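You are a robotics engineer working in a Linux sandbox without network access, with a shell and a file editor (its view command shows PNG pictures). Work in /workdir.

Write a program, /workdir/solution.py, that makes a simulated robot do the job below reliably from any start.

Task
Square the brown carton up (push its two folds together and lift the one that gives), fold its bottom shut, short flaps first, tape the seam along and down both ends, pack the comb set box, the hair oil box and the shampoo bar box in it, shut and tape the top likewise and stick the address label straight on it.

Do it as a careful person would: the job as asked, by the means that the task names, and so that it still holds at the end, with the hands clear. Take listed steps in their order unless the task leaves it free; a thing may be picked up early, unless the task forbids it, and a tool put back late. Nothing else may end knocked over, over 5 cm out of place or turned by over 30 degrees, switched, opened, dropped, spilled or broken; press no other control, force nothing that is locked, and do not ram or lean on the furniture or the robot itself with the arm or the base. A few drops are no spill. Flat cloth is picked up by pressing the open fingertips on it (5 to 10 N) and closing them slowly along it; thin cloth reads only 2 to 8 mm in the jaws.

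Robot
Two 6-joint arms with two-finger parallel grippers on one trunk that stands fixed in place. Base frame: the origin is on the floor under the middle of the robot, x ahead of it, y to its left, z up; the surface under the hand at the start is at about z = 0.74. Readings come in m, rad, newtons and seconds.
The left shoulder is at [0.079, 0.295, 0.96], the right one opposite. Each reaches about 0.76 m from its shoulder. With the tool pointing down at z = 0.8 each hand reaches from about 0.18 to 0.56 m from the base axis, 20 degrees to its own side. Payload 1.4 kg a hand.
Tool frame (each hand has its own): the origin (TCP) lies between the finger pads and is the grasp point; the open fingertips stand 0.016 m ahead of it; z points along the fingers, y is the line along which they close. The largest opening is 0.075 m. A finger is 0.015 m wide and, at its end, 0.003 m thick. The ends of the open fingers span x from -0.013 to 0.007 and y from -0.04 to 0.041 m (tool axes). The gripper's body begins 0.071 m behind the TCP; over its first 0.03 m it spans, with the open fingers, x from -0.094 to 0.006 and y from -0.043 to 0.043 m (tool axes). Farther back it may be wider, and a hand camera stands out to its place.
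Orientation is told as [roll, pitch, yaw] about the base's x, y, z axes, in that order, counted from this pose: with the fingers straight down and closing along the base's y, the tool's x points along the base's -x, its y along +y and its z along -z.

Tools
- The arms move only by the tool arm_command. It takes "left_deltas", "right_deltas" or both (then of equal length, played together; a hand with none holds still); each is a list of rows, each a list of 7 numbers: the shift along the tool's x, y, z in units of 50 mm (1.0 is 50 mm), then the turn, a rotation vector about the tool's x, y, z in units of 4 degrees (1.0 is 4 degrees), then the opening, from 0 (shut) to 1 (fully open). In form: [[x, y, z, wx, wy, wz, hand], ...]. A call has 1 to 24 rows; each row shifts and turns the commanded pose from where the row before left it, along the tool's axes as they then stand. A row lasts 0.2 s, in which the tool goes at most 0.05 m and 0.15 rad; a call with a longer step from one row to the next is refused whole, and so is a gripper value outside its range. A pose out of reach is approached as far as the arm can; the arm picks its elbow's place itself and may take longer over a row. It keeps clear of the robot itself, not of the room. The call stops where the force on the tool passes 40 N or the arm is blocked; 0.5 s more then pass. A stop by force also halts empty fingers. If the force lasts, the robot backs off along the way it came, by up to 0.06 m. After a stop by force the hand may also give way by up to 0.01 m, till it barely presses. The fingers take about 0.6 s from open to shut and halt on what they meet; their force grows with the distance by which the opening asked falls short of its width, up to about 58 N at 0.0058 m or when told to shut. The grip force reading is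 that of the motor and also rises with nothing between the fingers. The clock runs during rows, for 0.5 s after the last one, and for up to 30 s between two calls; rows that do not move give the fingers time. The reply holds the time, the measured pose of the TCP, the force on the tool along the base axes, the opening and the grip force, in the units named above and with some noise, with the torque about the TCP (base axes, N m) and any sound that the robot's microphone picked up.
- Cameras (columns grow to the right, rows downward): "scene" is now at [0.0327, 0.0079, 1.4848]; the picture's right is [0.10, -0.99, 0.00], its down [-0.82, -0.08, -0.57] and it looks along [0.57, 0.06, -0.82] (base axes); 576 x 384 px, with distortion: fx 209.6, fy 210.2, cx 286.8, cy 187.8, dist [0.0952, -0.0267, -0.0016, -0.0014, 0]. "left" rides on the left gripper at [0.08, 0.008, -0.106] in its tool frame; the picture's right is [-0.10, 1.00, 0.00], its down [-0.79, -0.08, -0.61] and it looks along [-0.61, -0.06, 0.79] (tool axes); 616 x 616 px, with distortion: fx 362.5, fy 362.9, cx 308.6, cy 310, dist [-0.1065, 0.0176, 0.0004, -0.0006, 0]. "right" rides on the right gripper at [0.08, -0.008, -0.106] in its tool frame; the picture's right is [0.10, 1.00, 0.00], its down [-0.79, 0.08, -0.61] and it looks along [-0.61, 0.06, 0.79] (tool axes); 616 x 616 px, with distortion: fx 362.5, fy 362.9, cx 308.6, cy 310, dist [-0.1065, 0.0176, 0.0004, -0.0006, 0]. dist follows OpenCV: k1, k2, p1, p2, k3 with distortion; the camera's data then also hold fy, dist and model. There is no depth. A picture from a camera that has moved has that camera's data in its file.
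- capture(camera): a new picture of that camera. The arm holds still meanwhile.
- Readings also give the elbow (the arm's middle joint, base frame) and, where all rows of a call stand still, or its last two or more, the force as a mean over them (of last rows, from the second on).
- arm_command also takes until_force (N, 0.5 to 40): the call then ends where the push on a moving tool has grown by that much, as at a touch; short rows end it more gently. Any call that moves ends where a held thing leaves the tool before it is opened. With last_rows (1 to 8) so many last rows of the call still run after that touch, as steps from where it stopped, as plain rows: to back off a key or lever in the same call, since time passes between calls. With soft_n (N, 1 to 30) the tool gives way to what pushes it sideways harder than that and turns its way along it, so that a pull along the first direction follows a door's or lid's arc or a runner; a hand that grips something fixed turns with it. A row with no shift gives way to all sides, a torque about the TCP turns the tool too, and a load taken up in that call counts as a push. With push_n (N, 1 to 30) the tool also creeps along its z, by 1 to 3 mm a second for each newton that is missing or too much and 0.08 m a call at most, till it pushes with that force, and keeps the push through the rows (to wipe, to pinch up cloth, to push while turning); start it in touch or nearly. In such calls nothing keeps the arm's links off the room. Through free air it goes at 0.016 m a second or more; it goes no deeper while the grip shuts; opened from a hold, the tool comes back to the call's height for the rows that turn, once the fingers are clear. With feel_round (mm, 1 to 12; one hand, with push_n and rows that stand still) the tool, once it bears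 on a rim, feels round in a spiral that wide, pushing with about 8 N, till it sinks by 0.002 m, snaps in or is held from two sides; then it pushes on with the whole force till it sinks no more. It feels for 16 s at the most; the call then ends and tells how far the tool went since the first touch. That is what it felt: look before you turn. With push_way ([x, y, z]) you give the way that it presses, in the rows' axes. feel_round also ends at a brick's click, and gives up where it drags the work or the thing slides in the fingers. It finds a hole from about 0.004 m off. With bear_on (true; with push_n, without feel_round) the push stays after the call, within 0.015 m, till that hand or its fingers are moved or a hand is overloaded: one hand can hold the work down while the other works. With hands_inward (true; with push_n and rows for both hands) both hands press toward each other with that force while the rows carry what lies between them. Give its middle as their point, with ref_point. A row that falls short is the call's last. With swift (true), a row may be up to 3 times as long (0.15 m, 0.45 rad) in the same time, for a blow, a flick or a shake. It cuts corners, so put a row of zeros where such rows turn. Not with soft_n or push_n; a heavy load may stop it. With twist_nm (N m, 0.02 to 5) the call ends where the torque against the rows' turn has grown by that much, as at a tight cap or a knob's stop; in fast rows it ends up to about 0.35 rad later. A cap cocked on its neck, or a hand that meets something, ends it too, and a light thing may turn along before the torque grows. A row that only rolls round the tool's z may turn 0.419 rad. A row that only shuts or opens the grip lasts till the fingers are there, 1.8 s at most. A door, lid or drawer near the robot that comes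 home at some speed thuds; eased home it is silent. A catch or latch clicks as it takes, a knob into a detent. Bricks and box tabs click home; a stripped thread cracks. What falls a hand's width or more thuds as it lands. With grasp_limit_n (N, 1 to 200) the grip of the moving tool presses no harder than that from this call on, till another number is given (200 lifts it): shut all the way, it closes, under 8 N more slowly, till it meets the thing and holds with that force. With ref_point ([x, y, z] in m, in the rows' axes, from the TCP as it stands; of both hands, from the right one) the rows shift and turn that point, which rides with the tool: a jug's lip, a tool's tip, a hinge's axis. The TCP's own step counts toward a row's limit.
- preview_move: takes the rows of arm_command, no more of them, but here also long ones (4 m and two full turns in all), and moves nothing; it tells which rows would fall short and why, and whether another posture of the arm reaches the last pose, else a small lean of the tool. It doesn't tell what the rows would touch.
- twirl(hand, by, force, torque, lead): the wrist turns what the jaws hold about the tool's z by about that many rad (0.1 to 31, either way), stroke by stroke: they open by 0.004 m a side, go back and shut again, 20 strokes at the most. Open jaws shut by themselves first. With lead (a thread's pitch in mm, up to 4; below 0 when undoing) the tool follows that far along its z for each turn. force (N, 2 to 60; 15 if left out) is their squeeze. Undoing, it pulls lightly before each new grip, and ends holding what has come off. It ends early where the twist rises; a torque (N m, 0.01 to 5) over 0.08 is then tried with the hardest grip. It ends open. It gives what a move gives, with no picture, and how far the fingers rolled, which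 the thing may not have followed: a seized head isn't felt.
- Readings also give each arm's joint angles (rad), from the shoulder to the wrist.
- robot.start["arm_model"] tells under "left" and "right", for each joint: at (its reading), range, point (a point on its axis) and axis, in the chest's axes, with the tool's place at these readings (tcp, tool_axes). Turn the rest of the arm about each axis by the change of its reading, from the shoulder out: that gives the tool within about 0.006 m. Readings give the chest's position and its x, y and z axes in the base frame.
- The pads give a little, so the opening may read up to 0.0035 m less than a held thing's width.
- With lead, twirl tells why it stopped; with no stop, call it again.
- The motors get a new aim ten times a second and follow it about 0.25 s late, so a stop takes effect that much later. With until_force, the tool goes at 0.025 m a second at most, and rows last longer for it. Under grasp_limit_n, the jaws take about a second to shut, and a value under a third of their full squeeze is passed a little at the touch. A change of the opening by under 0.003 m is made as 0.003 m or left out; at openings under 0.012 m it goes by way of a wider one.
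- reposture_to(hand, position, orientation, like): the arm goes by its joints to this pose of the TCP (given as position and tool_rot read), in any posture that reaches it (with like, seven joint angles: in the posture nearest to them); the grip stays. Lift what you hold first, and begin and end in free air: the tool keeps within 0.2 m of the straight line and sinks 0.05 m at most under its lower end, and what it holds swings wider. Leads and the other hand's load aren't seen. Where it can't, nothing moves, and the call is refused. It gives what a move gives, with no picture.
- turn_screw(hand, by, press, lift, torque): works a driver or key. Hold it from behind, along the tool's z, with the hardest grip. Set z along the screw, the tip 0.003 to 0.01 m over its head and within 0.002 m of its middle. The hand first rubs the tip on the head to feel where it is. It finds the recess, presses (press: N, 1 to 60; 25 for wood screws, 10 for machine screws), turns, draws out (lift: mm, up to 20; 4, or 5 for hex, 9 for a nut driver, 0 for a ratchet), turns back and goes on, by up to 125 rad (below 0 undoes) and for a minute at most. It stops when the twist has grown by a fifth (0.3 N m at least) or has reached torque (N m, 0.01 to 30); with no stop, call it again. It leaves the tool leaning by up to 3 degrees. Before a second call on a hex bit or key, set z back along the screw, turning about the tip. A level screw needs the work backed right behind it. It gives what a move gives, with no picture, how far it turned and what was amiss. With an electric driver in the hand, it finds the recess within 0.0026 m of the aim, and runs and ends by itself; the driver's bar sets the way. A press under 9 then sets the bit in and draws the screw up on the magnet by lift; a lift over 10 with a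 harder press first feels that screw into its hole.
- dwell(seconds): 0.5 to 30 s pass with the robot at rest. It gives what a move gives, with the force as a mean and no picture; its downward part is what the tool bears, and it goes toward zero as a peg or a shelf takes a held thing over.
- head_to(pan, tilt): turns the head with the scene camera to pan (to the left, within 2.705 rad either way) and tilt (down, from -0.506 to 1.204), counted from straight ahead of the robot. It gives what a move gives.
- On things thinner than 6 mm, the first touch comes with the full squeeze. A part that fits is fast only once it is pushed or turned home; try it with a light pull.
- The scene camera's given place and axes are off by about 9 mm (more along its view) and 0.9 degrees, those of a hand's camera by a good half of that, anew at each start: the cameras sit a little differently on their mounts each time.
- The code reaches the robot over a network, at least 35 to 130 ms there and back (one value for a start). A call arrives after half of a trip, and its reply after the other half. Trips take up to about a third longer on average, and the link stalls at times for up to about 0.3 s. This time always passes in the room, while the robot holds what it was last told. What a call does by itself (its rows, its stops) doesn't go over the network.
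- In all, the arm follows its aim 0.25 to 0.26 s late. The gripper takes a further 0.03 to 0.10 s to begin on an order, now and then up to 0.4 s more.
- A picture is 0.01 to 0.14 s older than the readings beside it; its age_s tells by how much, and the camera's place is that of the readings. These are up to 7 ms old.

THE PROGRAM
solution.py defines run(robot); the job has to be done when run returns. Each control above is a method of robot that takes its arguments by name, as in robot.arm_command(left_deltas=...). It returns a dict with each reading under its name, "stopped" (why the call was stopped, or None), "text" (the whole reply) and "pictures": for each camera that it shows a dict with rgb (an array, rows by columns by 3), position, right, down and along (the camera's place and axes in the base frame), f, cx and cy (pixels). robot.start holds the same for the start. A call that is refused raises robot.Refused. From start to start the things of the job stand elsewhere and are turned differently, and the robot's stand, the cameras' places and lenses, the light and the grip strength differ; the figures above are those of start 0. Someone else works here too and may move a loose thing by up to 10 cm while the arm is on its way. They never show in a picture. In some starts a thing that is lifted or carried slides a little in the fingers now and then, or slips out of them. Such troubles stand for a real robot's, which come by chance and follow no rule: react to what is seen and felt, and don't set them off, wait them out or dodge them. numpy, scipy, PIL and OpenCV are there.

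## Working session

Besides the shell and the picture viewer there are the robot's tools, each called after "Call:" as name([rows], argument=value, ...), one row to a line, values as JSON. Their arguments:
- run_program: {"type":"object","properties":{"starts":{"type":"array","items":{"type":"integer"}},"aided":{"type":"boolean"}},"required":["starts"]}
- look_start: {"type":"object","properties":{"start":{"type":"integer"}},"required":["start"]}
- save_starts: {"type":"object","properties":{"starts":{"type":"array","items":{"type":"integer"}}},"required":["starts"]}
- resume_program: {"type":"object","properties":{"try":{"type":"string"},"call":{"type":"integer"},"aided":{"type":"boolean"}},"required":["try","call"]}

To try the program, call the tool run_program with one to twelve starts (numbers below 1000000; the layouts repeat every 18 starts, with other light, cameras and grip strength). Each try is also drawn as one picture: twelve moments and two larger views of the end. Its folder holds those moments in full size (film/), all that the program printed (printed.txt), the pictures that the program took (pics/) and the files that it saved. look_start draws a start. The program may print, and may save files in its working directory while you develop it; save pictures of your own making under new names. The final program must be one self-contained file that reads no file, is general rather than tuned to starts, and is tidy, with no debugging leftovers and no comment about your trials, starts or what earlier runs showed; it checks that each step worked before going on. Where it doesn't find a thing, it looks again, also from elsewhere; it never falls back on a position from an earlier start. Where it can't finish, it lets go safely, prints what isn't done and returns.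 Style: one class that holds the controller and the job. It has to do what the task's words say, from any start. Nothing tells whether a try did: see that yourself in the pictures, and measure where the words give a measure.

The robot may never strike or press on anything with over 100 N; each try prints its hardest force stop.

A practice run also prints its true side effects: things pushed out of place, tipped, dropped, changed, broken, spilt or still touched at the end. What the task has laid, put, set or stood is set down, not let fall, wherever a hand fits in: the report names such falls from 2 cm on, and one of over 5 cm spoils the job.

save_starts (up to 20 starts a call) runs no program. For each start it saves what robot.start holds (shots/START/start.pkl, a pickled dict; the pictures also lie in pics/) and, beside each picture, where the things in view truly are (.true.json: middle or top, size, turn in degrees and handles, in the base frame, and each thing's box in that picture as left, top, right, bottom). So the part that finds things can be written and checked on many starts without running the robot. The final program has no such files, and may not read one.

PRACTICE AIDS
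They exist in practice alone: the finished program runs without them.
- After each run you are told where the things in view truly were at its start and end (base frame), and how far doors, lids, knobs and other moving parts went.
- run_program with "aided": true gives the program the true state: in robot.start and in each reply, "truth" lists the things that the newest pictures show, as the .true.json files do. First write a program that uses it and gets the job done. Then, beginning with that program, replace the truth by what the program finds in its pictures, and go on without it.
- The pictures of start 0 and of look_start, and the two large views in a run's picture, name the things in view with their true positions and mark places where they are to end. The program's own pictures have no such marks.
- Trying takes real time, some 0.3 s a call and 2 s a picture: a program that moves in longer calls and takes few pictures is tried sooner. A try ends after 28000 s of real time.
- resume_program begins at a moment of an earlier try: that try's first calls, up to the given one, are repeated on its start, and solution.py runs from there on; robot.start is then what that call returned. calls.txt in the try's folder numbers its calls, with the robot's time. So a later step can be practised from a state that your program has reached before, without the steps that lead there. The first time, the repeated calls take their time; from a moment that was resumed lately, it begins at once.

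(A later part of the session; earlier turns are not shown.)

```bash
cd /workdir && cat src/15_travel.py src/20_calib.py dev.py
```

```text
    # ------------------------------------------------------------------ ways through free air

    def gaps(self, hand, frame, opening, other):
        """Clearances of an arm from the other arm's balls, from the robot's body and from each known obstacle."""
        centres, radii = self.balls(hand, frame, opening)
        return np.array([self.gap_between((centres, radii), other) - 0.012, self.body_gap(hand, centres, radii) - 0.012]
                        + [np.min(box_distance(centres, *box) - radii) for box in self.obstacles.values()])

    def other_arm(self, hand):
        other = HANDS[hand == "left"]
        return self.balls(other, self.aim[other], self.opening[other])

    def by_joints(self, hand, start, goal):
        """Tool poses on the way that turns every joint evenly."""
        a, b = self.motor_angles(hand, start), self.motor_angles(hand, goal)
        count = int(np.abs(a - b).max() / 0.095) + 1
        return [self.true_pose(hand, a + (b - a) * t) for t in np.arange(1, count) / count] + [goal]

    def way(self, hand, goal, opening):
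        """Tool poses that lead to a goal clear of everything known, or None."""
        other = self.other_arm(hand)
        ends = [self.gaps(hand, f, opening, other) for f in (self.aim[hand], goal)]
        needed = np.minimum(np.minimum(*ends), 0.025) - 0.003
        sideways = [np.zeros(3)] + [rot(Z, a) @ X for a in range(0, 360, 90)]
        dodges = [size * unit(side + up * Z) for size in (0.03, 0.06, 0.1, 0.15, 0.21)
                  for up in (1, 0.01) for side in sideways[up < 1:]]

        def spare(frame):
            return np.min(self.gaps(hand, frame, opening, other) - needed)

        def between(start, end, depth):
            path = self.by_joints(hand, start, end)
            spares = [spare(f) for f in path]
            if min(spares) > 0:
                return path
            stops = (shifted(path[int(np.argmin(spares))], dodge) for dodge in dodges if depth)
            for stop in itertools.islice((f for f in stops if self.reach(hand, [f]) > 0.03 and spare(f) > 0.002), 3):
                first = between(start, stop, depth - 1)
                second = first and between(stop, end, depth - 1)
                if second:
                    return first + second
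            return None

        return between(self.aim[hand], goal, 3)

    def travel(self, hand, goal, opening=None):
        """Go to a pose through free air."""
        opening = self.opening[hand] if opening is None else opening
        path = self.way(hand, goal, max(opening, self.opening[hand]))
        if path is None:
            raise Failed(f"the {hand} arm finds no free way")
        stopped = self.move(**{hand: [(f, opening) for f in path]}, speed=1.25)
        if stopped:
            raise Failed(f"the {hand} arm was stopped on its way ({stopped})")

    @staticmethod
    def rest_pose(hand):
        return pose((0.27, 0.31 * SIDE[hand], 1.06), down(0, 15))
    # ------------------------------------------------------------------ cameras

    @staticmethod
    def given_frame(picture):
        u, _, v = np.linalg.svd(np.column_stack([picture["right"], picture["down"], picture["along"]]))
        return pose(picture["position"], u @ v)

    def look(self, camera):
        return self.as_view(camera, self.call("capture", camera=camera)["pictures"][camera])

    def as_view(self, camera, picture):
        view = {"camera": camera, "rgb": np.asarray(picture["rgb"], np.uint8), "given": self.given_frame(picture),
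                "dist": np.array(picture.get("dist", np.zeros(5)), float),
                "lens": np.array([[picture["f"], 0, picture["cx"]], [0, picture.get("fy", picture["f"]), picture["cy"]], [0, 0, 1]])}
        if camera in HANDS:
            view["q"] = self.joints_for(camera, view["given"] @ inverse(self.mount[camera]))[0]
        view["frame"] = self.camera_frame(view, self.errors[camera])
        return view

    def camera_frame(self, view, errors):
        camera = view["camera"]
        base = self.true_pose(camera, view["q"], errors) @ self.mount[camera] if camera in HANDS else view["given"]
        return base @ pose(errors[-6:-3], cv2.Rodrigues(errors[-3:])[0])

    @staticmethod
    def project(view, points):
        """Pixels of points; NaN for those behind or far beside the camera."""
        local = apply(inverse(view["frame"]), points)
        with np.errstate(divide="ignore", invalid="ignore"):
            x, y = local[..., 0] / local[..., 2], local[..., 1] / local[..., 2]
            r2 = np.where((local[..., 2] > 0.01) & (x * x + y * y < 3.2), x * x + y * y, np.nan)
        k1, k2, p1, p2, k3 = view["dist"]
        radial = 1 + r2 * (k1 + r2 * (k2 + r2 * k3))
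        bent = np.stack([x * radial + 2 * p1 * x * y + p2 * (r2 + 2 * x * x), y * radial + p1 * (r2 + 2 * y * y) + 2 * p2 * x * y], -1)
        return bent * np.diag(view["lens"])[:2] + view["lens"][:2, 2]

    @staticmethod
    def sight_lines(view, pixels):
        """Unit directions of pixels, in the camera's axes."""
        pixels = np.asarray(pixels, float).reshape(-1, 1, 2)
        flat = cv2.undistortPointsIter(pixels, view["lens"], view["dist"], None, None, (3, 30, 1e-9))[:, 0]
        lines = np.column_stack([flat, np.ones(len(flat))])
        return lines / np.linalg.norm(lines, axis=1, keepdims=True)

    def on_level(self, view, pixels, height):
        """Where pixels lie if they show things at this height."""
        lines = self.sight_lines(view, pixels) @ view["frame"][:3, :3].T
        return view["frame"][:3, 3] + lines * ((height - view["frame"][2, 3]) / np.minimum(lines[:, 2:], -1e-3))

    # ------------------------------------------------------------------ self-calibration

    def tracks(self, views):
        """Features seen in three or more views: for each sighting its view, its feature and its sight line."""
        sift, equalise, lines, codes = cv2.SIFT_create(2000, contrastThreshold=0.015), cv2.createCLAHE(3, (6, 6)), [], []
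        for view in views:
            zoom = 2 if view["camera"] == "scene" else 1
            grey = equalise.apply(cv2.cvtColor(view["rgb"], cv2.COLOR_RGB2GRAY))
            keys, code = sift.detectAndCompute(cv2.resize(grey, None, fx=zoom, fy=zoom, interpolation=cv2.INTER_CUBIC), None)
            lines.append(self.sight_lines(view, (np.array([k.pt for k in keys]) + 0.25) / zoom - 0.5))
            codes.append(np.sqrt(code / code.sum(1, keepdims=True)))
        first, links = np.cumsum([0] + [len(c) for c in codes]), [np.zeros((0, 2), int)]
        for i, j in itertools.combinations(range(len(views)), 2):
            likeness = codes[i] @ codes[j].T
            rows, best = np.arange(len(likeness)), likeness.argmax(1)
            mutual, top = likeness.argmax(0)[best] == rows, likeness[rows, best]
            likeness[rows, best] = 0
            moved = np.linalg.norm(lines[i] - lines[j][best], axis=1) > 0.012
            rows = rows[mutual & moved & (1 - top < 0.64 * (1 - likeness.max(1)))]
            if len(rows) < 12:
                continue
            a, b = lines[i][rows], lines[j][best[rows]]
            inliers = cv2.findEssentialMat(a[:, :2] / a[:, 2:], b[:, :2] / b[:, 2:], np.eye(3), cv2.RANSAC, 0.999, 0.003)[1]
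            if inliers is not None and inliers.sum() >= 12:
                rows = rows[inliers[:, 0] > 0]
                links.append(np.column_stack([first[i] + rows, first[j] + best[rows]]))
        links = np.vstack(links)
        feature = connected_components(coo_matrix((np.ones(len(links)), links.T), (first[-1],) * 2), directed=False)[1]
        seen_in = np.repeat(np.arange(len(views)), np.diff(first))
        counts = np.zeros((feature.max() + 1, len(views)), int)
        np.add.at(counts, (feature, seen_in), 1)
        keep = ((counts.max(1) == 1) & (counts.sum(1) >= 3))[feature]
        return seen_in[keep], np.unique(feature[keep], return_inverse=True)[1], np.vstack(lines)[keep]

    def calibrate(self, views):
        """Find the offsets of joints, arm bases and cameras that make all views agree.

        Returns how many sightings of each camera do agree in the end.
        """
        seen_in, feature, lines = self.tracks(views)
        gather = coo_matrix((np.ones(len(feature)), (feature, np.arange(len(feature))))).tocsr()
        arm_spread = [0.01, 0.012, 0.015, 0.04, 0.03, 0.04] + [0.015] * 3 + [0.004, 0.004, 0.008] + [0.006] * 3
        spread = np.array(arm_spread * 2 + [0.007, 0.007, 0.012] + [0.01] * 3)
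        usual = {h: pose((0.38, 0.17 * SIDE[h], 0.85), down()) for h in HANDS}
        usual_q = {h: self.joints_for(h, usual[h])[0] for h in HANDS}

        def split(x):
            return dict(zip(HANDS + ("scene",), np.split(x * spread, [15, 30])))

        def misses(x, weights):
            frames = np.array([self.camera_frame(v, split(x)[v["camera"]]) for v in views])[seen_in]
            origins, along = frames[:, :3, 3], np.einsum("nij,nj->ni", frames[:, :3, :3], lines)
            across = (np.eye(3) - along[:, :, None] * along[:, None]) * weights[:, None, None] ** 2
            sums = (gather @ across.reshape(-1, 9)).reshape(-1, 3, 3) + 1e-12 * np.eye(3)
            points = np.linalg.solve(sums, (gather @ np.einsum("nij,nj->ni", across, origins))[..., None])[..., 0]
            ranges = np.linalg.norm(points[feature] - origins, axis=1)
            return (points[feature] - origins) / ranges[:, None] - along, ranges

        def residuals(x, trust, ranges):
            drift = [self.true_pose(h, usual_q[h], split(x)[h])[:3, 3] - usual[h][:3, 3] for h in HANDS]
            angles = misses(x, trust / ranges)[0] * trust[:, None]
            return np.concatenate([angles.ravel() / 0.004, x, np.ravel(drift) / 0.005])

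        x, trust, ranges = np.zeros(36), np.ones(len(lines)), np.ones(len(lines))
        for scale in (0.06, 0.03, 0.015, 0.008, 0.005, 0.003, 0.003):
            for _ in range(3):
                angles, ranges = misses(x, trust / ranges)
                trust = 1 / (1 + np.sum(angles ** 2, 1) / scale ** 2) * np.where(ranges > 0.12, 1, 1e-3)
            x = x + newton_step(lambda y: residuals(y, trust, ranges), x)
        self.errors = split(x)
        for view in views:
            view["frame"] = self.camera_frame(view, self.errors[view["camera"]])
        for h in HANDS:
            self.aim[h] = self.true_pose(h, self.joints_for(h, self.command[h])[0] - self.drag[h])
        cameras = np.array([v["camera"] for v in views])[seen_in]
        return {c: int(np.sum((trust > 0.5) & (cameras == c))) for c in self.errors}

# development wrapper: logging, resume state
import pickle, time, os, sys
np.set_printoptions(precision=4, suppress=True, linewidth=200, legacy='1.25')
class Dev(CartonPacker):
    verbose=True
    def __init__(s, robot):
        s.n=0; s.log=[]
        if 'RESUME' in globals():
            s.robot=robot; s.state=robot.start
            run_,name=RESUME.split(); s.restore(f'/workdir/runs/{run_}/mark_{name}.pkl')
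            if type(robot).__name__=='Fake': robot.st=dict(s.state)
        else: super().__init__(robot)
    def call(s,name,**k):
        t=time.time()
        r=super().call(name,**k); s.n+=1
        s.log.append((s.n,name,k,{a:b for a,b in r.items() if a not in('pictures',)},{h:s.aim[h].copy() for h in HANDS}))
        if r['stopped']: print('   lag',{h:(np.linalg.norm(s.command[h][:3,3]-s.reading(h)[:3,3]).round(3)) for h in HANDS})
        for l in r['text'].split('\n'):
            if l.startswith('heard'): print(f'   #{s.n}',l)
        if 'truth' in r and r['truth']: s.truth={x['name']:x for x in r['truth']}
        if s.verbose and name=='arm_command':
            for h in HANDS:
                if h+'_deltas' in k:
                    T=s.tool(h)
                    print(f"#{s.n} {h[0]} t={r['time_s']} aim",s.aim[h][:3,3].round(3),'err',((T[:3,3]-s.aim[h][:3,3])*1000).round(1),np.degrees(T[:3,:3]@turn_between(s.aim[h],T)).round(1),'F',r[h+'_contact_force'],'w',r[h+'_gripper_width'],r[h+'_grasp_force'],(r['stopped'] or '')[:75])
            for l in r['text'].split('\n'):
                if not any(l.startswith(p) for p in('time_s','left_','right_','chest','head pan','left joints allow','right joints allow','stopped in','stops so far')): print('   TEXT',l)
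        return r
    def play(s,rows,**o):
        for h,l in rows.items():
            m=[s.joints_for(h,f)[1] for _,_,f in l]
            if min(m)<0:
                i=int(np.argmin(m)); print('!!! UNREACHABLE',h,'row',i,'of',len(m),round(min(m),3),l[i][2][:3,3],s.joints_for(h,l[i][2])[0].round(2))
                if getattr(s,'strict',True) and min(m)<-.1: raise Failed('unreachable')
        if type(s.robot).__name__=='Fake':
            worst={}
            for i in range(len(next(iter(rows.values())))):
                B={h:s.balls(h,*((rows[h][i][2],rows[h][i][0]) if h in rows else (s.aim[h],s.opening[h]))) for h in HANDS}
                D=np.linalg.norm(B['left'][0][:,None]-B['right'][0],axis=2)-B['left'][1][:,None]-B['right'][1]
                g={'arms':(D.min()-.012,tuple(map(int,np.unravel_index(D.argmin(),D.shape))))}
                for h in rows:
                    g[h+' body']=(s.body_gap(h,*B[h])-.012,0)
                    for n,(F,size) in getattr(s,'obstacles',{}).items():
                        d=box_distance(B[h][0],F,size)-B[h][1]
                        if n=='table': d[[0,8]]=1
                        g[h+' '+n]=(d.min(),int(d.argmin()))
                for k,v in g.items():
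                    if v[0]<worst.get(k,(0,))[0]: worst[k]=(round(float(v[0]),3),v[1],i)
            if worst:
                import traceback
                print('!!! TIGHT',[f.line[:70] for f in traceback.extract_stack() if 'solution' in f.filename and f.name not in('play','move','run')][-1],worst)
        r=super().play(rows,**o)
        if r: print(f'#{s.n} STOPPED',r[:100],[l[:170] for l in s.state['text'].split('\n') if 'out of reach' in l])
        return r
    def way(s,h,goal,op):
        r=super().way(h,goal,op)
        if r is None:
            o=s.other_arm(h);P=s.by_joints(h,s.aim[h],goal);G=np.array([s.gaps(h,f,op,o) for f in [s.aim[h]]+P])
            print('!!! NO WAY',h,{k:(G[0,i].round(3),G[:,i].min().round(3),G[-1,i].round(3)) for i,k in enumerate(['arms','body',*s.obstacles]) if G[:,i].min()<.025},s.reach(h,[s.aim[h]]),s.reach(h,[goal]))
        return r
    def cap(s,c):
        r=s.call('capture',camera=c); return r['pictures'][c]
    def tell(s,*names,cam='scene'):
        if cam: s.cap(cam)
        out=[]
        for n,t in getattr(s,'truth',{}).items():
            if 'now' in t: out.append(f"{''.join(w[0] for w in n.split()[2:4])}={t['now']:.1f}")
            elif n=='brown carton' or any(k in n for k in names): out.append(f"{n} {t.get('centre')} yaw {t.get('yaw')} tilt {t.get('tilt')}")
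        print(f'   #{s.n} TRUTH',' '.join(sorted(out)))
    def mark(s,name):
        d={k:v for k,v in s.__dict__.items() if k not in('robot','log','verbose')}; d['state']={k:v for k,v in s.state.items() if k!='pictures'}
        pickle.dump(d,open(f'mark_{name}.pkl','wb')); print(f'=== MARK {name} at call {s.n}')
    def restore(s,path):
        s.working_point={h:TIP for h in HANDS}; s.load={h:(0.,TIP) for h in HANDS}; s.carried={h:np.zeros((0,4)) for h in HANDS}
        s.__dict__.update(pickle.load(open(path,'rb')))
    def done(s):
        pickle.dump(s.log,open('log.pkl','wb'))
def run(robot):
    c=Dev(robot)
    try: experiment(c)
    finally: c.done()
def begin(c,n=0):
    c.errors=pickle.load(open(f'/workdir/tmp/err_{n}.pkl','rb'))
    for h in HANDS: c.aim[h]=c.tool(h)
def finger(point,R,y=0.0):
    return pose(np.asarray(point,float)-R@(TIP+(0,y,0)),R)
def angles(c,cam='scene',allof=False):
    if cam: c.cap(cam)
    t=c.truth; w=[v['now'] if 'back' not in n else 180-v['now'] for n,v in t.items() if n.endswith('wall')]
    s=' '.join(sorted(f"{''.join(w[0] for w in n.split()[2:4])}={v['now']:.0f}" for n,v in t.items() if n.endswith('flap') and (allof or abs(v['now'])>.5)))
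    b=t.get('brown carton',{})
    return f"W={w[0] if w else -1:.1f} {s} C={b.get('centre')} {b.get('yaw')}/{b.get('tilt')}"
ROLLER=np.array([.142,-.053,.029])
GUN=np.array([(.142,-.053,z,.013) for z in(.012,.042)]+[(.125,-.03,z,.014) for z in (.012,.042)]+[(.038+.03*np.cos(a),.008+.03*np.sin(a),.027,.028) for a in np.arange(6)*np.pi/3]+[(x,-.018,.029,.016) for x in(-.05,-.08,-.11,-.14)])
def gun_pose(point,travel,up,phi):
    """gun frame with the roller's centre at point, on a surface with this outward normal"""
    n=-unit(up); t=unit(travel); z=np.cross(t,n)
    R=np.column_stack([n,-t,z])@rot(Z,-phi)
    return pose(np.asarray(point,float)-R@ROLLER,R)
def route(c,h,goal,n=None):
    a=c.motor_angles(h,c.aim[h]);b=c.motor_angles(h,goal)
    n=n or max(2,int(np.abs(a-b).max()/.1)+1)
    return [c.true_pose(h,a+(b-a)*t) for t in np.arange(1,n)/n]+[goal]

def felt(c,h):
    """force that the working point exerts, from the springs' deflection"""
    q=c.joints_for(h,c.reading(h))[0];qc=c.joints_for(h,c.command[h])[0]
    tau=(qc-q)*JOINT_STIFFNESS-c.torques(h,q,(c.load[h][0]*Z,c.load[h][1]))
    J=np.column_stack([c.torques(h,q,(e,c.working_point[h])) for e in np.eye(3)]);w=1/(JOINT_FRICTION*JOINT_STIFFNESS)
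    f=np.linalg.lstsq(J*w[:,None],tau*w,rcond=None)[0]
    return f.round(1),(tau-J@f).round(2)
def front(c):
    """frame C of the lying carton from the truth"""
    c.cap('scene');b=c.truth['brown carton'];return pose((*b['centre'][:2],.74),rot(Z,b['yaw']+90))
def both(f): return {h:f(SIDE[h]) for h in HANDS}

def obstacles(c,n=0):
    import glob,json
    T={t['name']:t for f in glob.glob(f'/workdir/shots/{n}/pics/*.true.json') for t in json.load(open(f))['things']}
    T.setdefault('red tape gun',dict(centre=[.483,-.404,.77],yaw=2))
    def fr(k): return pose(T[k]['centre'],rot(Z,T[k]['yaw']))
    c.obstacles={k.split()[0]:(fr(k),T[k]['size']) for k in('comb set box','hair oil box','shampoo bar box','label feeder')}
    G=fr('red tape gun');G[2,3]=.74
    c.obstacles.update(roll=(G@pose((.038,.008,.027)),(.1,.1,.054)),head=(G@pose((.12,-.04,.027)),(.07,.05,.054)),handle=(G@pose((-.09,-.018,.023)),(.125,.021,.046)),table=(pose((0,0,.64)),(4,4,.2)),wall=(pose((0,.57,1)),(4,.2,2)))
    b=T['brown carton'];c.obstacles['leaflet']=(pose((*b['centre'][:2],.74),rot(Z,b['yaw']+90))@pose((.35,-.19,.12)),(.12,.4,.24))
def stand(c,cam='scene'):
    """centre frame (on the table, y along the seam) of the standing carton, from the truth"""
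    c.cap(cam);t=c.truth;b=t['brown carton'];W=[v['now'] if 'back' not in n else 180-v['now'] for n,v in t.items() if n.endswith('wall')][0]
    yaw=(b['yaw']+180)%180-90
    F=pose((*b['centre'][:2],.74),rot(Z,yaw));m=[v for n,v in t.items() if n.split()[2:3] in(['left'],['right'],['back'])][0]['centre']
    return F@pose((np.sign(apply(inverse(F),m)[0])*.0865,0,0))
def fake(c): return type(c.robot).__name__=='Fake'
def park(c,*hands):
    c.move(**{h:route(c,h,pose((.27,.33*SIDE[h],1.03),down(0,15))) for h in hands})
def peek_pose(c,h,target,direction,dist=.2):
    d=unit(direction);best=None
    for a in range(0,360,10):
        R0=tool_axes(d,unit(np.cross(d,(.3,.5,.8))))@rot(Z,a)@rot(Y,18)
        T=pose(np.asarray(target)-dist*d-R0@(.08,0,-.106),R0);m=c.reach(h,[T])
        B=c.balls(h,T,.075);m=min(m,.3,10*c.body_gap(h,*B),10*(B[0][:,2]-B[1]-.76).min())-.02*(R0[:,0]@Z<0)
        if best is None or m>best[0]: best=m,T
    return best[1]
def peek(c,h,target,direction,dist=.2):
    c.move(**{h:[(f,.075) for f in route(c,h,peek_pose(c,h,target,direction,dist))]});c.cap(h)
import inspect
EXP0=inspect.currentframe().f_lineno
```

```bash
cd /workdir && cat steps.py; cat b.sh build.sh v.sh p.sh; ls exp tmp
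```

```text
def grip(c,h,width,limit=200):
    c.opening[h]=width
    return c.call('arm_command',**{h+'_deltas':[[0,0,0,0,0,0,width/FULL_OPENING]]},grasp_limit_n=limit)
def brief(c,tag,hands=HANDS): print(tag,*[f"{h[0]} {(c.miss(h)*1e3).round(0)} {felt(c,h)[0]}" for h in hands])
def rep(c,tag,hands=HANDS): print(tag,angles(c),*[f"{h[0]} {(c.miss(h)*1e3).round(0)} {felt(c,h)[0]}" for h in hands])
def flip_up(c,C,S):
    h='right'
    def hand(P,t,e,back=0.):
        H=apply(pose((0,0,0),rot(Y,t)),(-.185,0,.1715))
        return P@pose(H,rot(Y,e))@pose((-.062-back,0,0),rot(Y,-90)@down(90,0)@rot(Y,-30))
    P=C@pose((.135,0,0));Q=S@pose((-.0865,0,0))
    c.move(right=[(f,.075) for f in route(c,h,shifted(hand(P,0,16,.06),(0,0,.06)))])
    c.move(right=hand(P,0,16,.05));c.settle(h)
    c.move(right=hand(P,0,16),speed=.5);c.settle(h)
    grip(c,h,0.,30);rep(c,'shut',[h])
    c.move(right=[shifted(hand(P,16,16),(0,0,.0)),shifted(hand(P,30,30),(0,0,.02)),shifted(hand(Q,50,50),(0,0,.02)),shifted(hand(Q,70,70),(0,0,.015))],speed=.6);rep(c,'carried',[h])
    c.move(right=(hand(Q,70,70),-2*Z),speed=.4);rep(c,'70',[h])
    c.move(right=[hand(Q,80,72),hand(Q,90,74)],speed=.4);rep(c,'90',[h])
    c.move(right=0*Z);grip(c,h,.05);c.move(right=[hand(Q,90,68,.015),shifted(hand(Q,90,55,.02),(0,0,.05)),shifted(hand(Q,90,50,.02),(0,0,.08))])
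    park(c,h);rep(c,'free',[])
def short_flaps(c,S,H):
    def short(s,a,r=.065,off=.005,f=0.):
        return S@tip_at(np.array([0,s*.122,H-.003])+rot(X,s*a)@(0,s*off,r),rot(Y,-np.interp(a,[0,90],[22,12]))@down(-90*s,np.interp(a,[90,156],[35,16]))),S[:3,:3]@rot(X,s*a)@(0,-s*f,0)
    c.move(**{h:[(f,0.) for f in route(c,h,short(SIDE[h],0,.11,.04)[0])] for h in HANDS})
    c.move(**both(lambda s:short(s,0,.065,.02)));c.settle(*HANDS)
    c.move(**both(lambda s:[short(s,a,f=4.*(a>0)) for a in [*range(0,151,15),156]]),speed=.6);c.call('dwell',seconds=8);rep(c,'150')
    c.move(**both(lambda s:[short(s,a) for a in(135,120,105,90,70,50)]+[short(s,0,.11,.03)]));rep(c,'free',[])
def long_flap(c,S,H,s,S2=None,tilt=76):
    h='left'
    def pinch(a,back=0.):
        return S@pose((-s*.0865,0,H),rot(Y,s*a))@pose((0,.106,.064),rot(X,-tilt)@down(-90,0))@pose((0,0,-back))
    solid(c,S,H+.0855);c.travel(h,pinch(0,.05),.05);no_carton(c);c.settle(h)
    c.move(left=pinch(0),speed=.6);c.settle(h)
    c.move(left=.015);grip(c,h,0.,30)
    if S2 is not None:
        S1=S;path=[]
        for t in(.25,.5,.75,1): S=blend(S1,S2,t);path.append(pinch(0))
        c.move(left=path,speed=.5);rep(c,'turned',[h])
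    c.move(left=-3.5*Z);rep(c,'pinched',[h])
    c.move(left=[pinch(a) for a in(15,30,45)],speed=.6);rep(c,'45',[h])
    c.move(left=[pinch(a) for a in(60,80)],speed=.6);c.call('dwell',seconds=5);rep(c,'80',[h])
    c.move(left=[pinch(60),(pinch(46),0*Z)]);grip(c,h,.03)
    c.move(left=pinch(46,.06));rep(c,'free',[])
COM=np.array([.03,-.005,.027])
def take_gun(c,G,g):
    h='right';T=G@g
    c.travel(h,shifted(T,(0,0,.06)),.055);c.obstacles.pop('gun',None);c.move(right=shifted(T,(0,0,.045)));c.settle(h)
    c.move(right=T,speed=.5);c.settle(h);c.move(right=.03);grip(c,h,0.,200)
    c.load[h]=(4.2,apply(inverse(g),COM));c.working_point[h]=apply(inverse(g),ROLLER)
    c.move(right=shifted(T,(0,0,.025)),speed=.4);carry_gun(c,g)
def lay_gun(c,G,g):
    h='right';T=G@g;c.travel(h,shifted(T,(0,0,.06)));c.carried[h]=np.zeros((0,4))
    c.move(right=shifted(T,(0,0,.025)),speed=.7);c.settle(h,tolerance=.003);c.move(right=shifted(T,(0,0,.002)),speed=.3)
    c.load[h]=(0.,TIP);c.working_point[h]=TIP;c.move(right=T,speed=.3);grip(c,h,.05);c.move(right=shifted(T,(0,0,.09)))
def gun_truth(c):
    c.cap('scene');t=c.truth.get('red tape gun')
    if t is None: c.cap('right');t=c.truth.get('red tape gun')
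    print('gun',t['centre'],t['yaw'],t['tilt']);return pose((*t['centre'][:2],.74),rot(Z,t['yaw']))
def seam_pose(S,y,z,al,x=0.):
    R=np.column_stack([-Z,-Y,np.cross(Y,-Z)])@rot(Z,98-al)
    return S@pose(np.array([x,y,z])-R@ROLLER,R)

def solid(c,S,H): c.obstacles['carton']=(S@pose((0,0,H/2)),(.175,.246,H))
def tape(c,S,H,g,F=6.5,N=12):
    A=S[:3,:3];D=.05
    def hold(z,y=.075): return S@tip_at((0,y,H+.003+z),down(-90,27))
    def side(z): return S@tip_at((.062,0.01,H+.002+z),rot((-.64,.77,0),47)@down(-60,0))
    def gun(y,z,al,fy=0,fz=0): return seam_pose(S,y,z,al)@g,A@(0,fy,fz)
    solid(c,S,H+.06);c.travel('left',hold(.08),.075);no_carton(c);c.move(left=hold(.06));c.settle('left')
    c.move(left=[(hold(.04),-3*Z),(hold(.02),-7*Z),(hold(.0),-N*Z,.06)],speed=.5);rep(c,'held',['left'])
    solid(c,S,H+.03);c.travel('right',gun(-.17,H+.03,90)[0]);no_carton(c);c.move(right=gun(-.15,H-D,90));c.settle('right');c.mark('held')
    c.move(right=gun(-.135,H-D,90),speed=.2)
    c.move(right=gun(-.135,H-D,90,F),left=A@(0,-.65*F,-N),speed=.5);rep(c,'wall')
    c.move(right=gun(-.135,H-.004,90,F),speed=.2);rep(c,'edge')
    c.move(right=gun(-.135,H-.004,90,.5),left=-N*Z,speed=.5)
    c.move(right=[gun(-.134,H+.014,88),gun(-.116,H+.018,86)],speed=.4);brief(c,'over')
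    c.move(right=gun(-.116,H+.013,86,0,-F),speed=.3);brief(c,'down')
    c.move(right=gun(-.045,H+.013,87,1,-F),speed=.3);rep(c,'mid')
    c.move(left=[(hold(0),0*Z),hold(.03,.085),(side(.025),0.)]);c.move(left=side(.01));c.move(left=side(0),speed=.3);c.move(left=-N*Z);rep(c,'side');c.mark('side')
    c.move(right=[gun(.03,H+.013,58,1,-F),gun(.112,H+.013,44,1,-F)],speed=.3);rep(c,'end')
    c.move(right=[gun(.116,H+.013,43),gun(.137,H+.012,42),gun(.14,H-.018,41),gun(.135,H-.018,41)],speed=.4);brief(c,'corner')
    c.move(right=gun(.135,H-.018,41,-F,-1),left=A@(0,.55*F,-N),speed=.5);brief(c,'wall')
    c.move(right=gun(.135,H-D-.005,41,-F,-1),speed=.2);brief(c,'foot');c.mark('foot')
    cut(c,S,H,g)
def cut(c,S,H,g,N=12):
    A=S[:3,:3];D=.05
    def side(z): return S@tip_at((.062,0.01,H+.002+z),rot((-.64,.77,0),47)@down(-60,0))
    def gun(y,z,al,fy=0,fz=0): return seam_pose(S,y,z,al)@g,A@(0,fy,fz)
    for al in(56,62,68):
        c.move(right=gun(.123+max(.012,-.0275*np.cos(np.radians(al+63))),H-D-.005,al,-4),speed=.3);brief(c,al)
        if 'snap' in c.state['text']: break
    c.move(right=gun(.141,H-D,al),left=-N*Z,speed=.5);brief(c,'off')
    c.move(right=[gun(.16,H-D,al),gun(.16,H+.05,al)]);c.move(left=0*Z);c.move(left=side(.025));rep(c,'clear',[])
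    solid(c,S,H);c.travel('left',c.rest_pose('left'));rep(c,'left away',[])
def carry_gun(c,g): c.carried['right']=np.c_[apply(inverse(g),GUN[:,:3]),GUN[:,3]]
def flip2(c,S,S2,N=5.):
    """roll away from the robot, held between two fingertips"""
    P=np.array([-.066,.164])
    def at(t,pivot):
        r=rot(Y,t)@(P[0]-.0865,0,P[1]-(.1865 if t>90 else 0))
        return r[0]+pivot,r[2]
    def tips(F,x,z,out=0.,f=0.,fz=0.,t=0):
        return both(lambda s:(F@tip_at((x,s*(.1235+out),z),rot(X,-45)@down(-12,0) if s>0 else rot(Y,-np.interp(t,[90,180],[50,15]))@rot(X,36)@down(-25,0)),F[:3,:3]@(0,-s*f,fz)))
    def go(L,**k): c.move(**{h:[w[h] for w in L] for h in HANDS},**k)
    for h in HANDS: c.travel(h,tips(S,*P,.035)[h][0],0.)
    del c.obstacles['carton']
    go([tips(S,*P,.015)]);c.settle(*HANDS);go([tips(S,*P,.002)],speed=.3);go([tips(S,*P,.002,N)],speed=.5);rep(c,'clamped');c.mark('clamped')
    go([tips(blend(S,S2,t),P[0],P[1]+.004,.002,N) for t in(.25,.5,.75,1)],speed=.5);rep(c,'yawed')
    go([tips(S2,*at(t,p),.002,N) for t,p in((10,.05),(20,.01),(32,-.03))],speed=.5);rep(c,'32')
    go([tips(S2,*at(t,-.03),.002,N,-1) for t in(42,52,62)],speed=.5);rep(c,'62')
    go([tips(S2,*at(t,-.03),.002,N) for t in(72,81,90)],speed=.5);rep(c,'90')
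    go([tips(S2,*at(90.01,.01),.002,N)],speed=.5);rep(c,'back')
    go([tips(S2,*at(t,.01),.002,N,-1.5,t) for t in(91,100,110,120,130)],speed=.5);rep(c,'130')
    go([tips(S2,*at(t,p),.002,N,0,t) for t,p in((140,0),(150,-.02),(165,-.05),(180,-.0865))],speed=.5);rep(c,'180')
    x,z=at(180,-.0865)
    go([tips(S2,x,z,.002,t=180)],speed=.5);go([tips(S2,x,z+.01,.03,t=180)]);rep(c,'free')
    solid(c,S2,.19)
    for h in HANDS: c.travel(h,c.rest_pose(h))
BOX={'comb':(.15,.048,.026),'hair':(.125,.042,.04),'shampoo':(.078,.054,.032)}
def open_carton(c,S):
    c.obstacles.pop('carton',None)
    for s in(1,-1): c.obstacles[f'long{s}']=(S@pose((s*.0865,0,.095)),(.004,.246,.19));c.obstacles[f'short{s}']=(S@pose((0,s*.122,.0925)),(.176,.004,.185))
def no_carton(c):
    for k in('carton','long1','long-1','short1','short-1'): c.obstacles.pop(k,None)
def pack(c,S,name,x,push,depth=.017,floor=.008):
    h='left';L,w,t=BOX[name];B=c.obstacles[name][0];B=pose((*B[:2,3],.74),B[:3,:3]@rot(Z,90))
    g=tip_at((0,0,t-depth),down(-90,16))
    solid(c,S,.19);c.travel(h,shifted(B@g,(0,0,.05)),w+.016);c.settle(h);del c.obstacles[name]
    c.move(left=B@g,speed=.5);c.settle(h);c.move(left=w+.006);grip(c,h,0.,9);print(name,c.width(h),c.state['left_grasp_force'])
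    c.move(left=shifted(B@g,(0,0,.06)),speed=.6);brief(c,'lifted',[h])
    c.carried[h]=np.c_[apply(inverse(g),[(0,y,t/2) for y in np.linspace(-L/2+.02,L/2-.02,4)]),[.028]*4]
    def at(z,x=x): return S@pose((x,-.032,z+floor),rot(Y,-np.interp(z,[.06,.19],[3+x*250,16])))@g
    c.travel(h,at(.21));c.carried[h]=np.zeros((0,4));no_carton(c);open_carton(c,S);c.settle(h)
    c.move(left=[at(.16),at(.11),at(.06),at(.04)],speed=.7);brief(c,'in',[h]);c.move(left=at(.002),speed=.3);brief(c,'down',[h])
    grip(c,h,w+.007);c.move(left=at(depth+.012),speed=.6);c.tell(name)
    if push:
        def tip(x,z): return S@tip_at((x,-.032,z),rot(Y,-5-x*250)@down(-90,16))
        c.move(left=0.);x0=x-push*(w/2+.014);z=floor+t
        c.move(left=[tip(x0,z+.012),tip(x0,floor+.012)],speed=.6);c.move(left=tip(push*(.082-w-.003),floor+.012),speed=.4);brief(c,'pushed',[h])
        c.move(left=[tip(push*.015,floor+.015),tip(0,.07)],speed=.7)
    c.move(left=[at(.06,0),at(.13,0),at(.19,0)]);c.tell(name);no_carton(c)
def top_short(c,S,H):
    def short(s,a,r=.065,off=.005,f=0.,x=0.):
        return S@tip_at(np.array([x,s*.122,H-.003])+rot(X,s*a)@(0,s*off,r),rot(Y,-np.interp(a,[0,90],[22,12]))@down(-90*s,np.interp(a,[90,156],[35,16]))),S[:3,:3]@rot(X,s*a)@(0,-s*f,0)
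    solid(c,S,H+.0855)
    for h in HANDS: c.travel(h,short(SIDE[h],0,.11,.04)[0],0.)
    no_carton(c)
    c.move(**both(lambda s:short(s,0,.065,.02)));c.settle(*HANDS)
    c.move(**both(lambda s:[short(s,min(a,156 if s>0 else 118),f=4.*(a>0)) for a in [*range(0,151,15),156]]),speed=.6);c.call('dwell',seconds=8);rep(c,'150')
    c.move(left=[short(1,a) for a in(135,120,105,90,70,50)]+[short(1,0,.11,.03)],right=[short(-1,105,f=2),short(-1,98,f=2,x=.03)]);rep(c,'free')
    return short
def shift(c,S,S2,H,top,N=5.):
    def tips(F,out=0.,f=0.,dz=0.):
        return both(lambda s:(F@tip_at((0,s*(.1235+out),H-.03+dz),rot(X,-45)@down(-12,0) if s>0 else rot(Y,-52)@rot(X,32)@down(-28,0)),F[:3,:3]@(0,-s*f,0)))
    def go(L,**k): c.move(**{h:[w[h] for w in L] for h in HANDS},**k)
    solid(c,S,top)
    for h in HANDS: c.travel(h,tips(S,.035)[h][0],0.)
    no_carton(c)
    go([tips(S,.015)]);c.settle(*HANDS);go([tips(S,.002)],speed=.3);go([tips(S,.002,N)],speed=.5)
    go([tips(blend(S,S2,t),.002,N,.003) for t in(.25,.5,.75,1)],speed=.5);go([tips(S2,.002,N)],speed=.5)
    go([tips(S2,.002)],speed=.5);go([tips(S2,.035)]);solid(c,S2,top)
    for h in HANDS: c.travel(h,c.rest_pose(h))
    S=S2 if fake(c) else stand(c)
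    print('shifted',S[:3,3],np.degrees(np.arctan2(S[1,0],S[0,0])));solid(c,S,top);return S
#!/bin/bash
# build + dry run
cd /workdir; ./build.sh $1 && OMP_NUM_THREADS=1 python3 tmp/fake.py ${2:-0} 2>&1 | grep -E "!!!|Error|line " | cut -c1-200 | head -${3:-12}; echo built
#!/bin/bash
# usage: build.sh exp/file.py  -> solution.py for development
cd /workdir
cat src/[0-8]*.py > lib.py
cat lib.py steps.py dev.py $1 > solution.py
python3 -c "import ast;ast.parse(open('solution.py').read())"
#!/bin/bash
# v.sh cols width items...  ; item = pic number (14), fN = film moment, 'hands' = all hand pics, 'scenes'; RUN=dir to choose the run
d=${RUN:-$(ls -d /workdir/runs/* | tail -1)}; c=$1; w=$2; shift 2; rm -f /workdir/tmp/m.png; fs=()
for i in "$@"; do
 case $i in
  f*) fs+=($d/film/$(printf %02d ${i#f})_*.png);;
  hands) fs+=($(ls $d/pics/*_left.png $d/pics/*_right.png 2>/dev/null| grep -v /000_));;
  scenes) fs+=($(ls $d/pics/*_scene.png | grep -v /000_));;
  *) fs+=($(ls $d/pics/$(printf %03d $i)_*.png));;
 esac
done
python3 /workdir/tmp/mont.py $c $w "${fs[@]}"
#!/bin/bash
d=$(ls -d /workdir/runs/* | tail -1); echo $d; head -${1:-40} $d/printed.txt | cut -c1-${2:-220}
exp:
e1.py
e2.py
e3.py
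e4.py
e5.py
e6.py
e7.py
e7b.py
e8.py
e9.py
f1.py
f2.py
f3.py
g1.py
g2.py
g3.py
p1.py
p2.py
s1.py
s2.py
s3.py
t1.py
t2.py
t3.py
t4.py
t5.py
t6.py
t7.py
t8.py
t9.py
u1.py
u2.py
u3.py
u4.py
u5.py
u6.py
v1.py
v2.py

tmp:
a.png
ba.py
ba_007_start0.pkl
ba_007_start1.pkl
ba_007_start2.pkl
cal1.py
cal2.py
cal_0.pkl
col.py
col0.py
col2.py
col3.py
err_0.pkl
fake.py
fit.py
fit2.py
fit3.py
gun.py
hb.py
j1.py
kp.py
lay.py
lg.py
lg2.py
m.png
m0.png
m1.png
mont.py
n.py
o1.py
o2.py
off.py
ov.py
r1.py
r10.py
r11.py
r2.py
r3.py
r4.py
r5.py
r6.py
r7.py
r8.py
r9.py
show.py
vis.py
w.py
z.py
```

```bash
cd /workdir && for f in e7 e7b s1 u6 v2; do echo "#### $f"; cat exp/$f.py; done
```

```text
#### e7
def experiment(c):
    begin(c); c.verbose=False
    C=pose((.486,-.035,.74),rot(Z,1)); Xc=C[:3,0]
    RL=tool_axes(rot(Z,-10)@rot(Y,48)@X,(0,1,0))
    def L(x,z,y=-.02): return C@finger((x,y,z),RL)
    def R(y,z,out=35,x=-.03): return C@finger((x,y,z),rot(X,out)@down(0,25),-.0385)
    def show(tag=''):
        print(tag,'tips',apply(inverse(C)@c.tool('left'),TIP).round(4),apply(inverse(C)@c.tool('right'),TIP+(0,-.0385,0)).round(4),c.force('left'),c.force('right'),angles(c))
    c.move(right=[R(-.308,.12)])
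    c.move(left=[(C@finger((-.12,.1,.2),down(-10,30)),0.),L(-.15,.08)])
    c.move(left=L(-.15,.009),right=R(-.308,.02));c.settle(*HANDS)
    c.move(left=L(-.131,.009),speed=.2);show('in');c.cap('left')
    c.move(left=(L(-.131,.005),-8*Z),right=R(-.308,.003),speed=.3);show('pin');c.cap('left')
    c.move(right=R(-.288,.003),speed=.2);show('touch')
    c.mark('pin')
    for a in (5,12,25,45,60,75,90):
        r=.16
        c.move(right=R(-.12-r*np.cos(np.radians(a)),r*np.sin(np.radians(a))),speed=.4);show(a)
        if a in(12,45,90):c.cap('left')
    c.cap('right')
    c.mark('sq')
#### e7b
RESUME='017_start0 pin'
def experiment(c):
    c.verbose=False
    C=pose((.489,-.035,.74),rot(Z,0)); Xc=C[:3,0]
    def R(y,z,out=25,x=-.042): return C@finger((x,y,z),rot(X,out)@down(0,30),-.0385)
    def show(tag=''):
        print(tag,'tips',apply(inverse(C)@c.tool('left'),TIP).round(4),apply(inverse(C)@c.tool('right'),TIP+(0,-.0385,0)).round(4),c.force('left'),c.force('right'),angles(c))
    c.move(right=[R(-.29,.05),R(-.303,.04)])
    c.move(right=R(-.303,.004),speed=.3);show('down')
    c.move(right=R(-.284,.004),speed=.2);show('touch');c.cap('right')
    c.mark('pin')
    for a in (5,12,25,45,60,75,90):
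        r=.157
        c.move(right=R(-.12-r*np.cos(np.radians(a)),r*np.sin(np.radians(a))),speed=.4);show(a)
        if a in(12,45,90):c.cap('left')
    c.cap('right')
    c.mark('sq')
#### s1
RESUME='018_start0 sq'
def experiment(c):
    c.verbose=False;obstacles(c)
    C=pose((.489,-.035,.74),rot(Z,0))
    def R(a,r=.157,out=25,x=-.042): return C@finger((x,-.12-r*np.cos(np.radians(a)),r*np.sin(np.radians(a))),rot(X,out)@down(0,30),-.0385)
    def P(a,r=.145,off=.005): return C@tip_at(np.array([-.01,-.12,0])+rot(X,-a)@(0,-r,-off),rot(X,55)@down(0,20))
    def pin(x,y,z): return C@finger((x,y,z),tool_axes(rot(Z,-25)@rot(Y,48)@X,(0,1,0)))
    c.move(right=[R(100),R(110)],speed=.4);c.call('dwell',seconds=8)
    c.move(right=[R(90),R(70),R(50),R(40),shifted(R(40),(0,-.05,.05))],speed=.7)
    c.move(left=[(shifted(c.aim['left'],(-.01,0,.015)),0*Z),pin(-.16,.02,.03)],right=(shifted(P(45),(0,-.13,.06)),0.))
    C=front(c)
    c.move(left=[pin(-.11,.03,.015)])
    c.move(left=(pin(-.11,.03,.006),-7*Z),speed=.4);print(angles(c))
    C=pose((.46,-.10,.74))
    c.move(left=pin(-.11,.03,.006),speed=.3);print(angles(c),felt(c,'left')[0],c.miss('left'))
    C=front(c)
    c.mark('dragged')
    c.move(right=[shifted(P(45),(0,-.05,0))],left=-9*Z)
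    c.move(right=[P(a) for a in(45,60,75,90,105)],speed=.5);print(angles(c))
    c.move(right=[P(a) for a in(120,136)],speed=.5);print(angles(c))
    c.call('dwell',seconds=15);print(angles(c))
    c.move(right=[P(a) for a in(120,105,90,70)],speed=.5);print(angles(c))
    c.move(left=[(shifted(c.aim['left'],(-.01,0,.015)),0*Z),pin(-.17,.04,.05),pin(-.17,.2,.2)]);print(angles(c))
    c.mark('square')
#### u6
RESUME='064_start0 near'
def experiment(c):
    c.verbose=False;c.strict=False
    H=.1035;g=c.g;S=c.S if fake(c) else stand(c)
    def on(a,off=0.,f=0.): return S@tip_at(np.array([-.0865,-.07,H])+rot(Y,a)@(-.003-off,0,.055),rot(Y,-15)@down(90,15)),S[:3,:3]@rot(Y,a)@(f,0,0)
    solid(c,S,H+.06);c.travel('right',shifted(on(44,.015)[0],(0,0,.05)),0.);no_carton(c)
    c.move(right=on(44,.012));c.move(right=[on(44)]+[on(a,0,f) for a,f in((55,2),(70,4),(80,5),(90,6))],speed=.5);rep(c,'pressed')
    long_flap(c,S,H,-1,tilt=48)
    c.move(right=[on(90),on(70),on(44),on(44,.02),shifted(on(44,.02)[0],(0,0,.04))],speed=.6);rep(c,'let go',[]);c.mark('long')
    S=shift(c,S,pose((.42,-.075,.74),rot(Z,49)),H,H+.06);c.S=S;c.mark('station')
    take_gun(c,pose((.472,-.419,.74),rot(Z,66)),g)
    tape(c,S,H,g)
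    G2=pose((.47,-.42,.74),rot(Z,66));lay_gun(c,G2,g);c.obstacles['gun']=(G2@pose((0,0,.027)),(.31,.13,.054));c.travel('right',c.rest_pose('right'));rep(c,'taped',[]);c.mark('taped')
#### v2
RESUME='065_start0 taped'
def experiment(c):
    c.verbose=False;c.strict=False;h='left'
    S=c.S;H=.1035;solid(c,S,H)
    B=pose((.516,.18,.74));c.obstacles['shampoo']=(shifted(B,(0,0,.016)),(.054,.078,.032))
    def hook(x,z): return B@tip_at((.027+x,0,.032+z),rot(Y,45)@tool_axes(X,Y))
    c.travel(h,hook(-.025,.025),0.);del c.obstacles['shampoo'];c.settle(h)
    c.move(left=[hook(.008,.004),hook(.013,-.004)],speed=.3);brief(c,'hooked',[h]);c.cap(h);c.move(left=-3*Z)
    c.move(left=(hook(-.04,-.004),(-2,0,-3)),speed=.3);brief(c,'dragged',[h]);c.move(left=0*Z);c.move(left=hook(-.05,.02));c.tell('shampoo')
    t=c.truth['shampoo bar box'];B=pose((*t['centre'][:2],.74),rot(Z,t['yaw']+90));g=tip_at((0,0,.032-.013),down(-90,16))
    if fake(c): B=shifted(B,(-.05,0,0))
    c.obstacles['shampoo']=(shifted(B,(0,0,.016)),(.054,.078,.032))
    c.travel(h,shifted(B@g,(0,0,.04)),.07);del c.obstacles['shampoo'];c.settle(h);c.move(left=B@g,speed=.5);c.move(left=.06);grip(c,h,0.,9);print(c.width(h))
    B2=pose((.34,.28,.74));c.move(left=[shifted(B@g,(0,0,.04)),shifted(B2@g,(0,0,.04)),shifted(B2@g,(0,0,.002))],speed=.6);grip(c,h,.07);c.move(left=shifted(B2@g,(0,0,.06)))
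    c.obstacles['shampoo']=(shifted(B2,(0,0,.016)),(.054,.078,.032));c.tell('shampoo')
    L=pose((.606,.202,.815),rot(Z,9))
    def pinch(x,z=0.,p=25): return L@tip_at((x,0,z),rot(Y,p)@tool_axes(X,Y))
    c.travel(h,pinch(-.075,.008),.03);c.settle(h)
    c.move(left=pinch(-.043),speed=.3);c.settle(h);c.move(left=.012);grip(c,h,0.,200)
    c.move(left=[pinch(x,z) for x,z in((-.043,.008),(-.04,.025),(-.04,.06),(-.07,.12))],speed=.4)
    def lab(tag): c.cap('left');c.cap('scene');t=c.truth.get('address label');print(tag,t and (apply(inverse(S),t['centre']).round(3),t['yaw'],t['tilt'],t.get('foot_top_z')))
    def lay(y,z,p): return S@tip_at((.035,y,H+.002+z),rot(Z,-90)@rot(Y,p)@tool_axes(X,Y))
    c.carried[h]=np.array([(0,0,.06,.04),(0,0,.1,.04)])
    c.travel(h,lay(.035,.075,25));c.carried[h]=np.zeros((0,4));no_carton(c);c.settle(h);lab('above');c.mark('above')
    for y,z,p in((.03,.05,25),(.036,.03,27),(.041,.012,30),(.043,.004,32)):
        c.move(left=lay(y,z,p),speed=.3);lab(z)
    def dab(y,z): return S@tip_at((.035,y,H+.002+z),down(40,20))
    solid(c,S,H);c.travel('right',dab(-.045,.03),0.);no_carton(c)
    for y in(-.045,-.02): c.move(right=[dab(y,.01),dab(y,0),-5*Z,-5*Z,(0*Z,dab(y,0))],speed=.5)
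    c.move(right=[dab(-.02,.01),dab(-.01,.01),dab(-.01,0),-5*Z],speed=.5);lab('pressed');c.mark('pressed')
    c.move(left=.012);c.move(left=lay(.05,.004,32),speed=.2);lab('opened');c.move(left=[lay(.07,.004,32),lay(.1,.02,32)],speed=.2);lab('out')
    solid(c,S,H);c.travel('left',c.rest_pose('left'));no_carton(c);lab('away')
    c.move(right=[(dab(.05,0),S[:3,:3]@(0,2,-5))],speed=.3);c.move(right=[(0*Z,dab(.05,0)),dab(.05,.04)]);solid(c,S,H);c.travel('right',c.rest_pose('right'))
    c.travel(h,peek_pose(c,h,apply(S,(.035,0,H)),S[:3,:3]@(0,-.8,-.5),.2),.075);lab('end')
```

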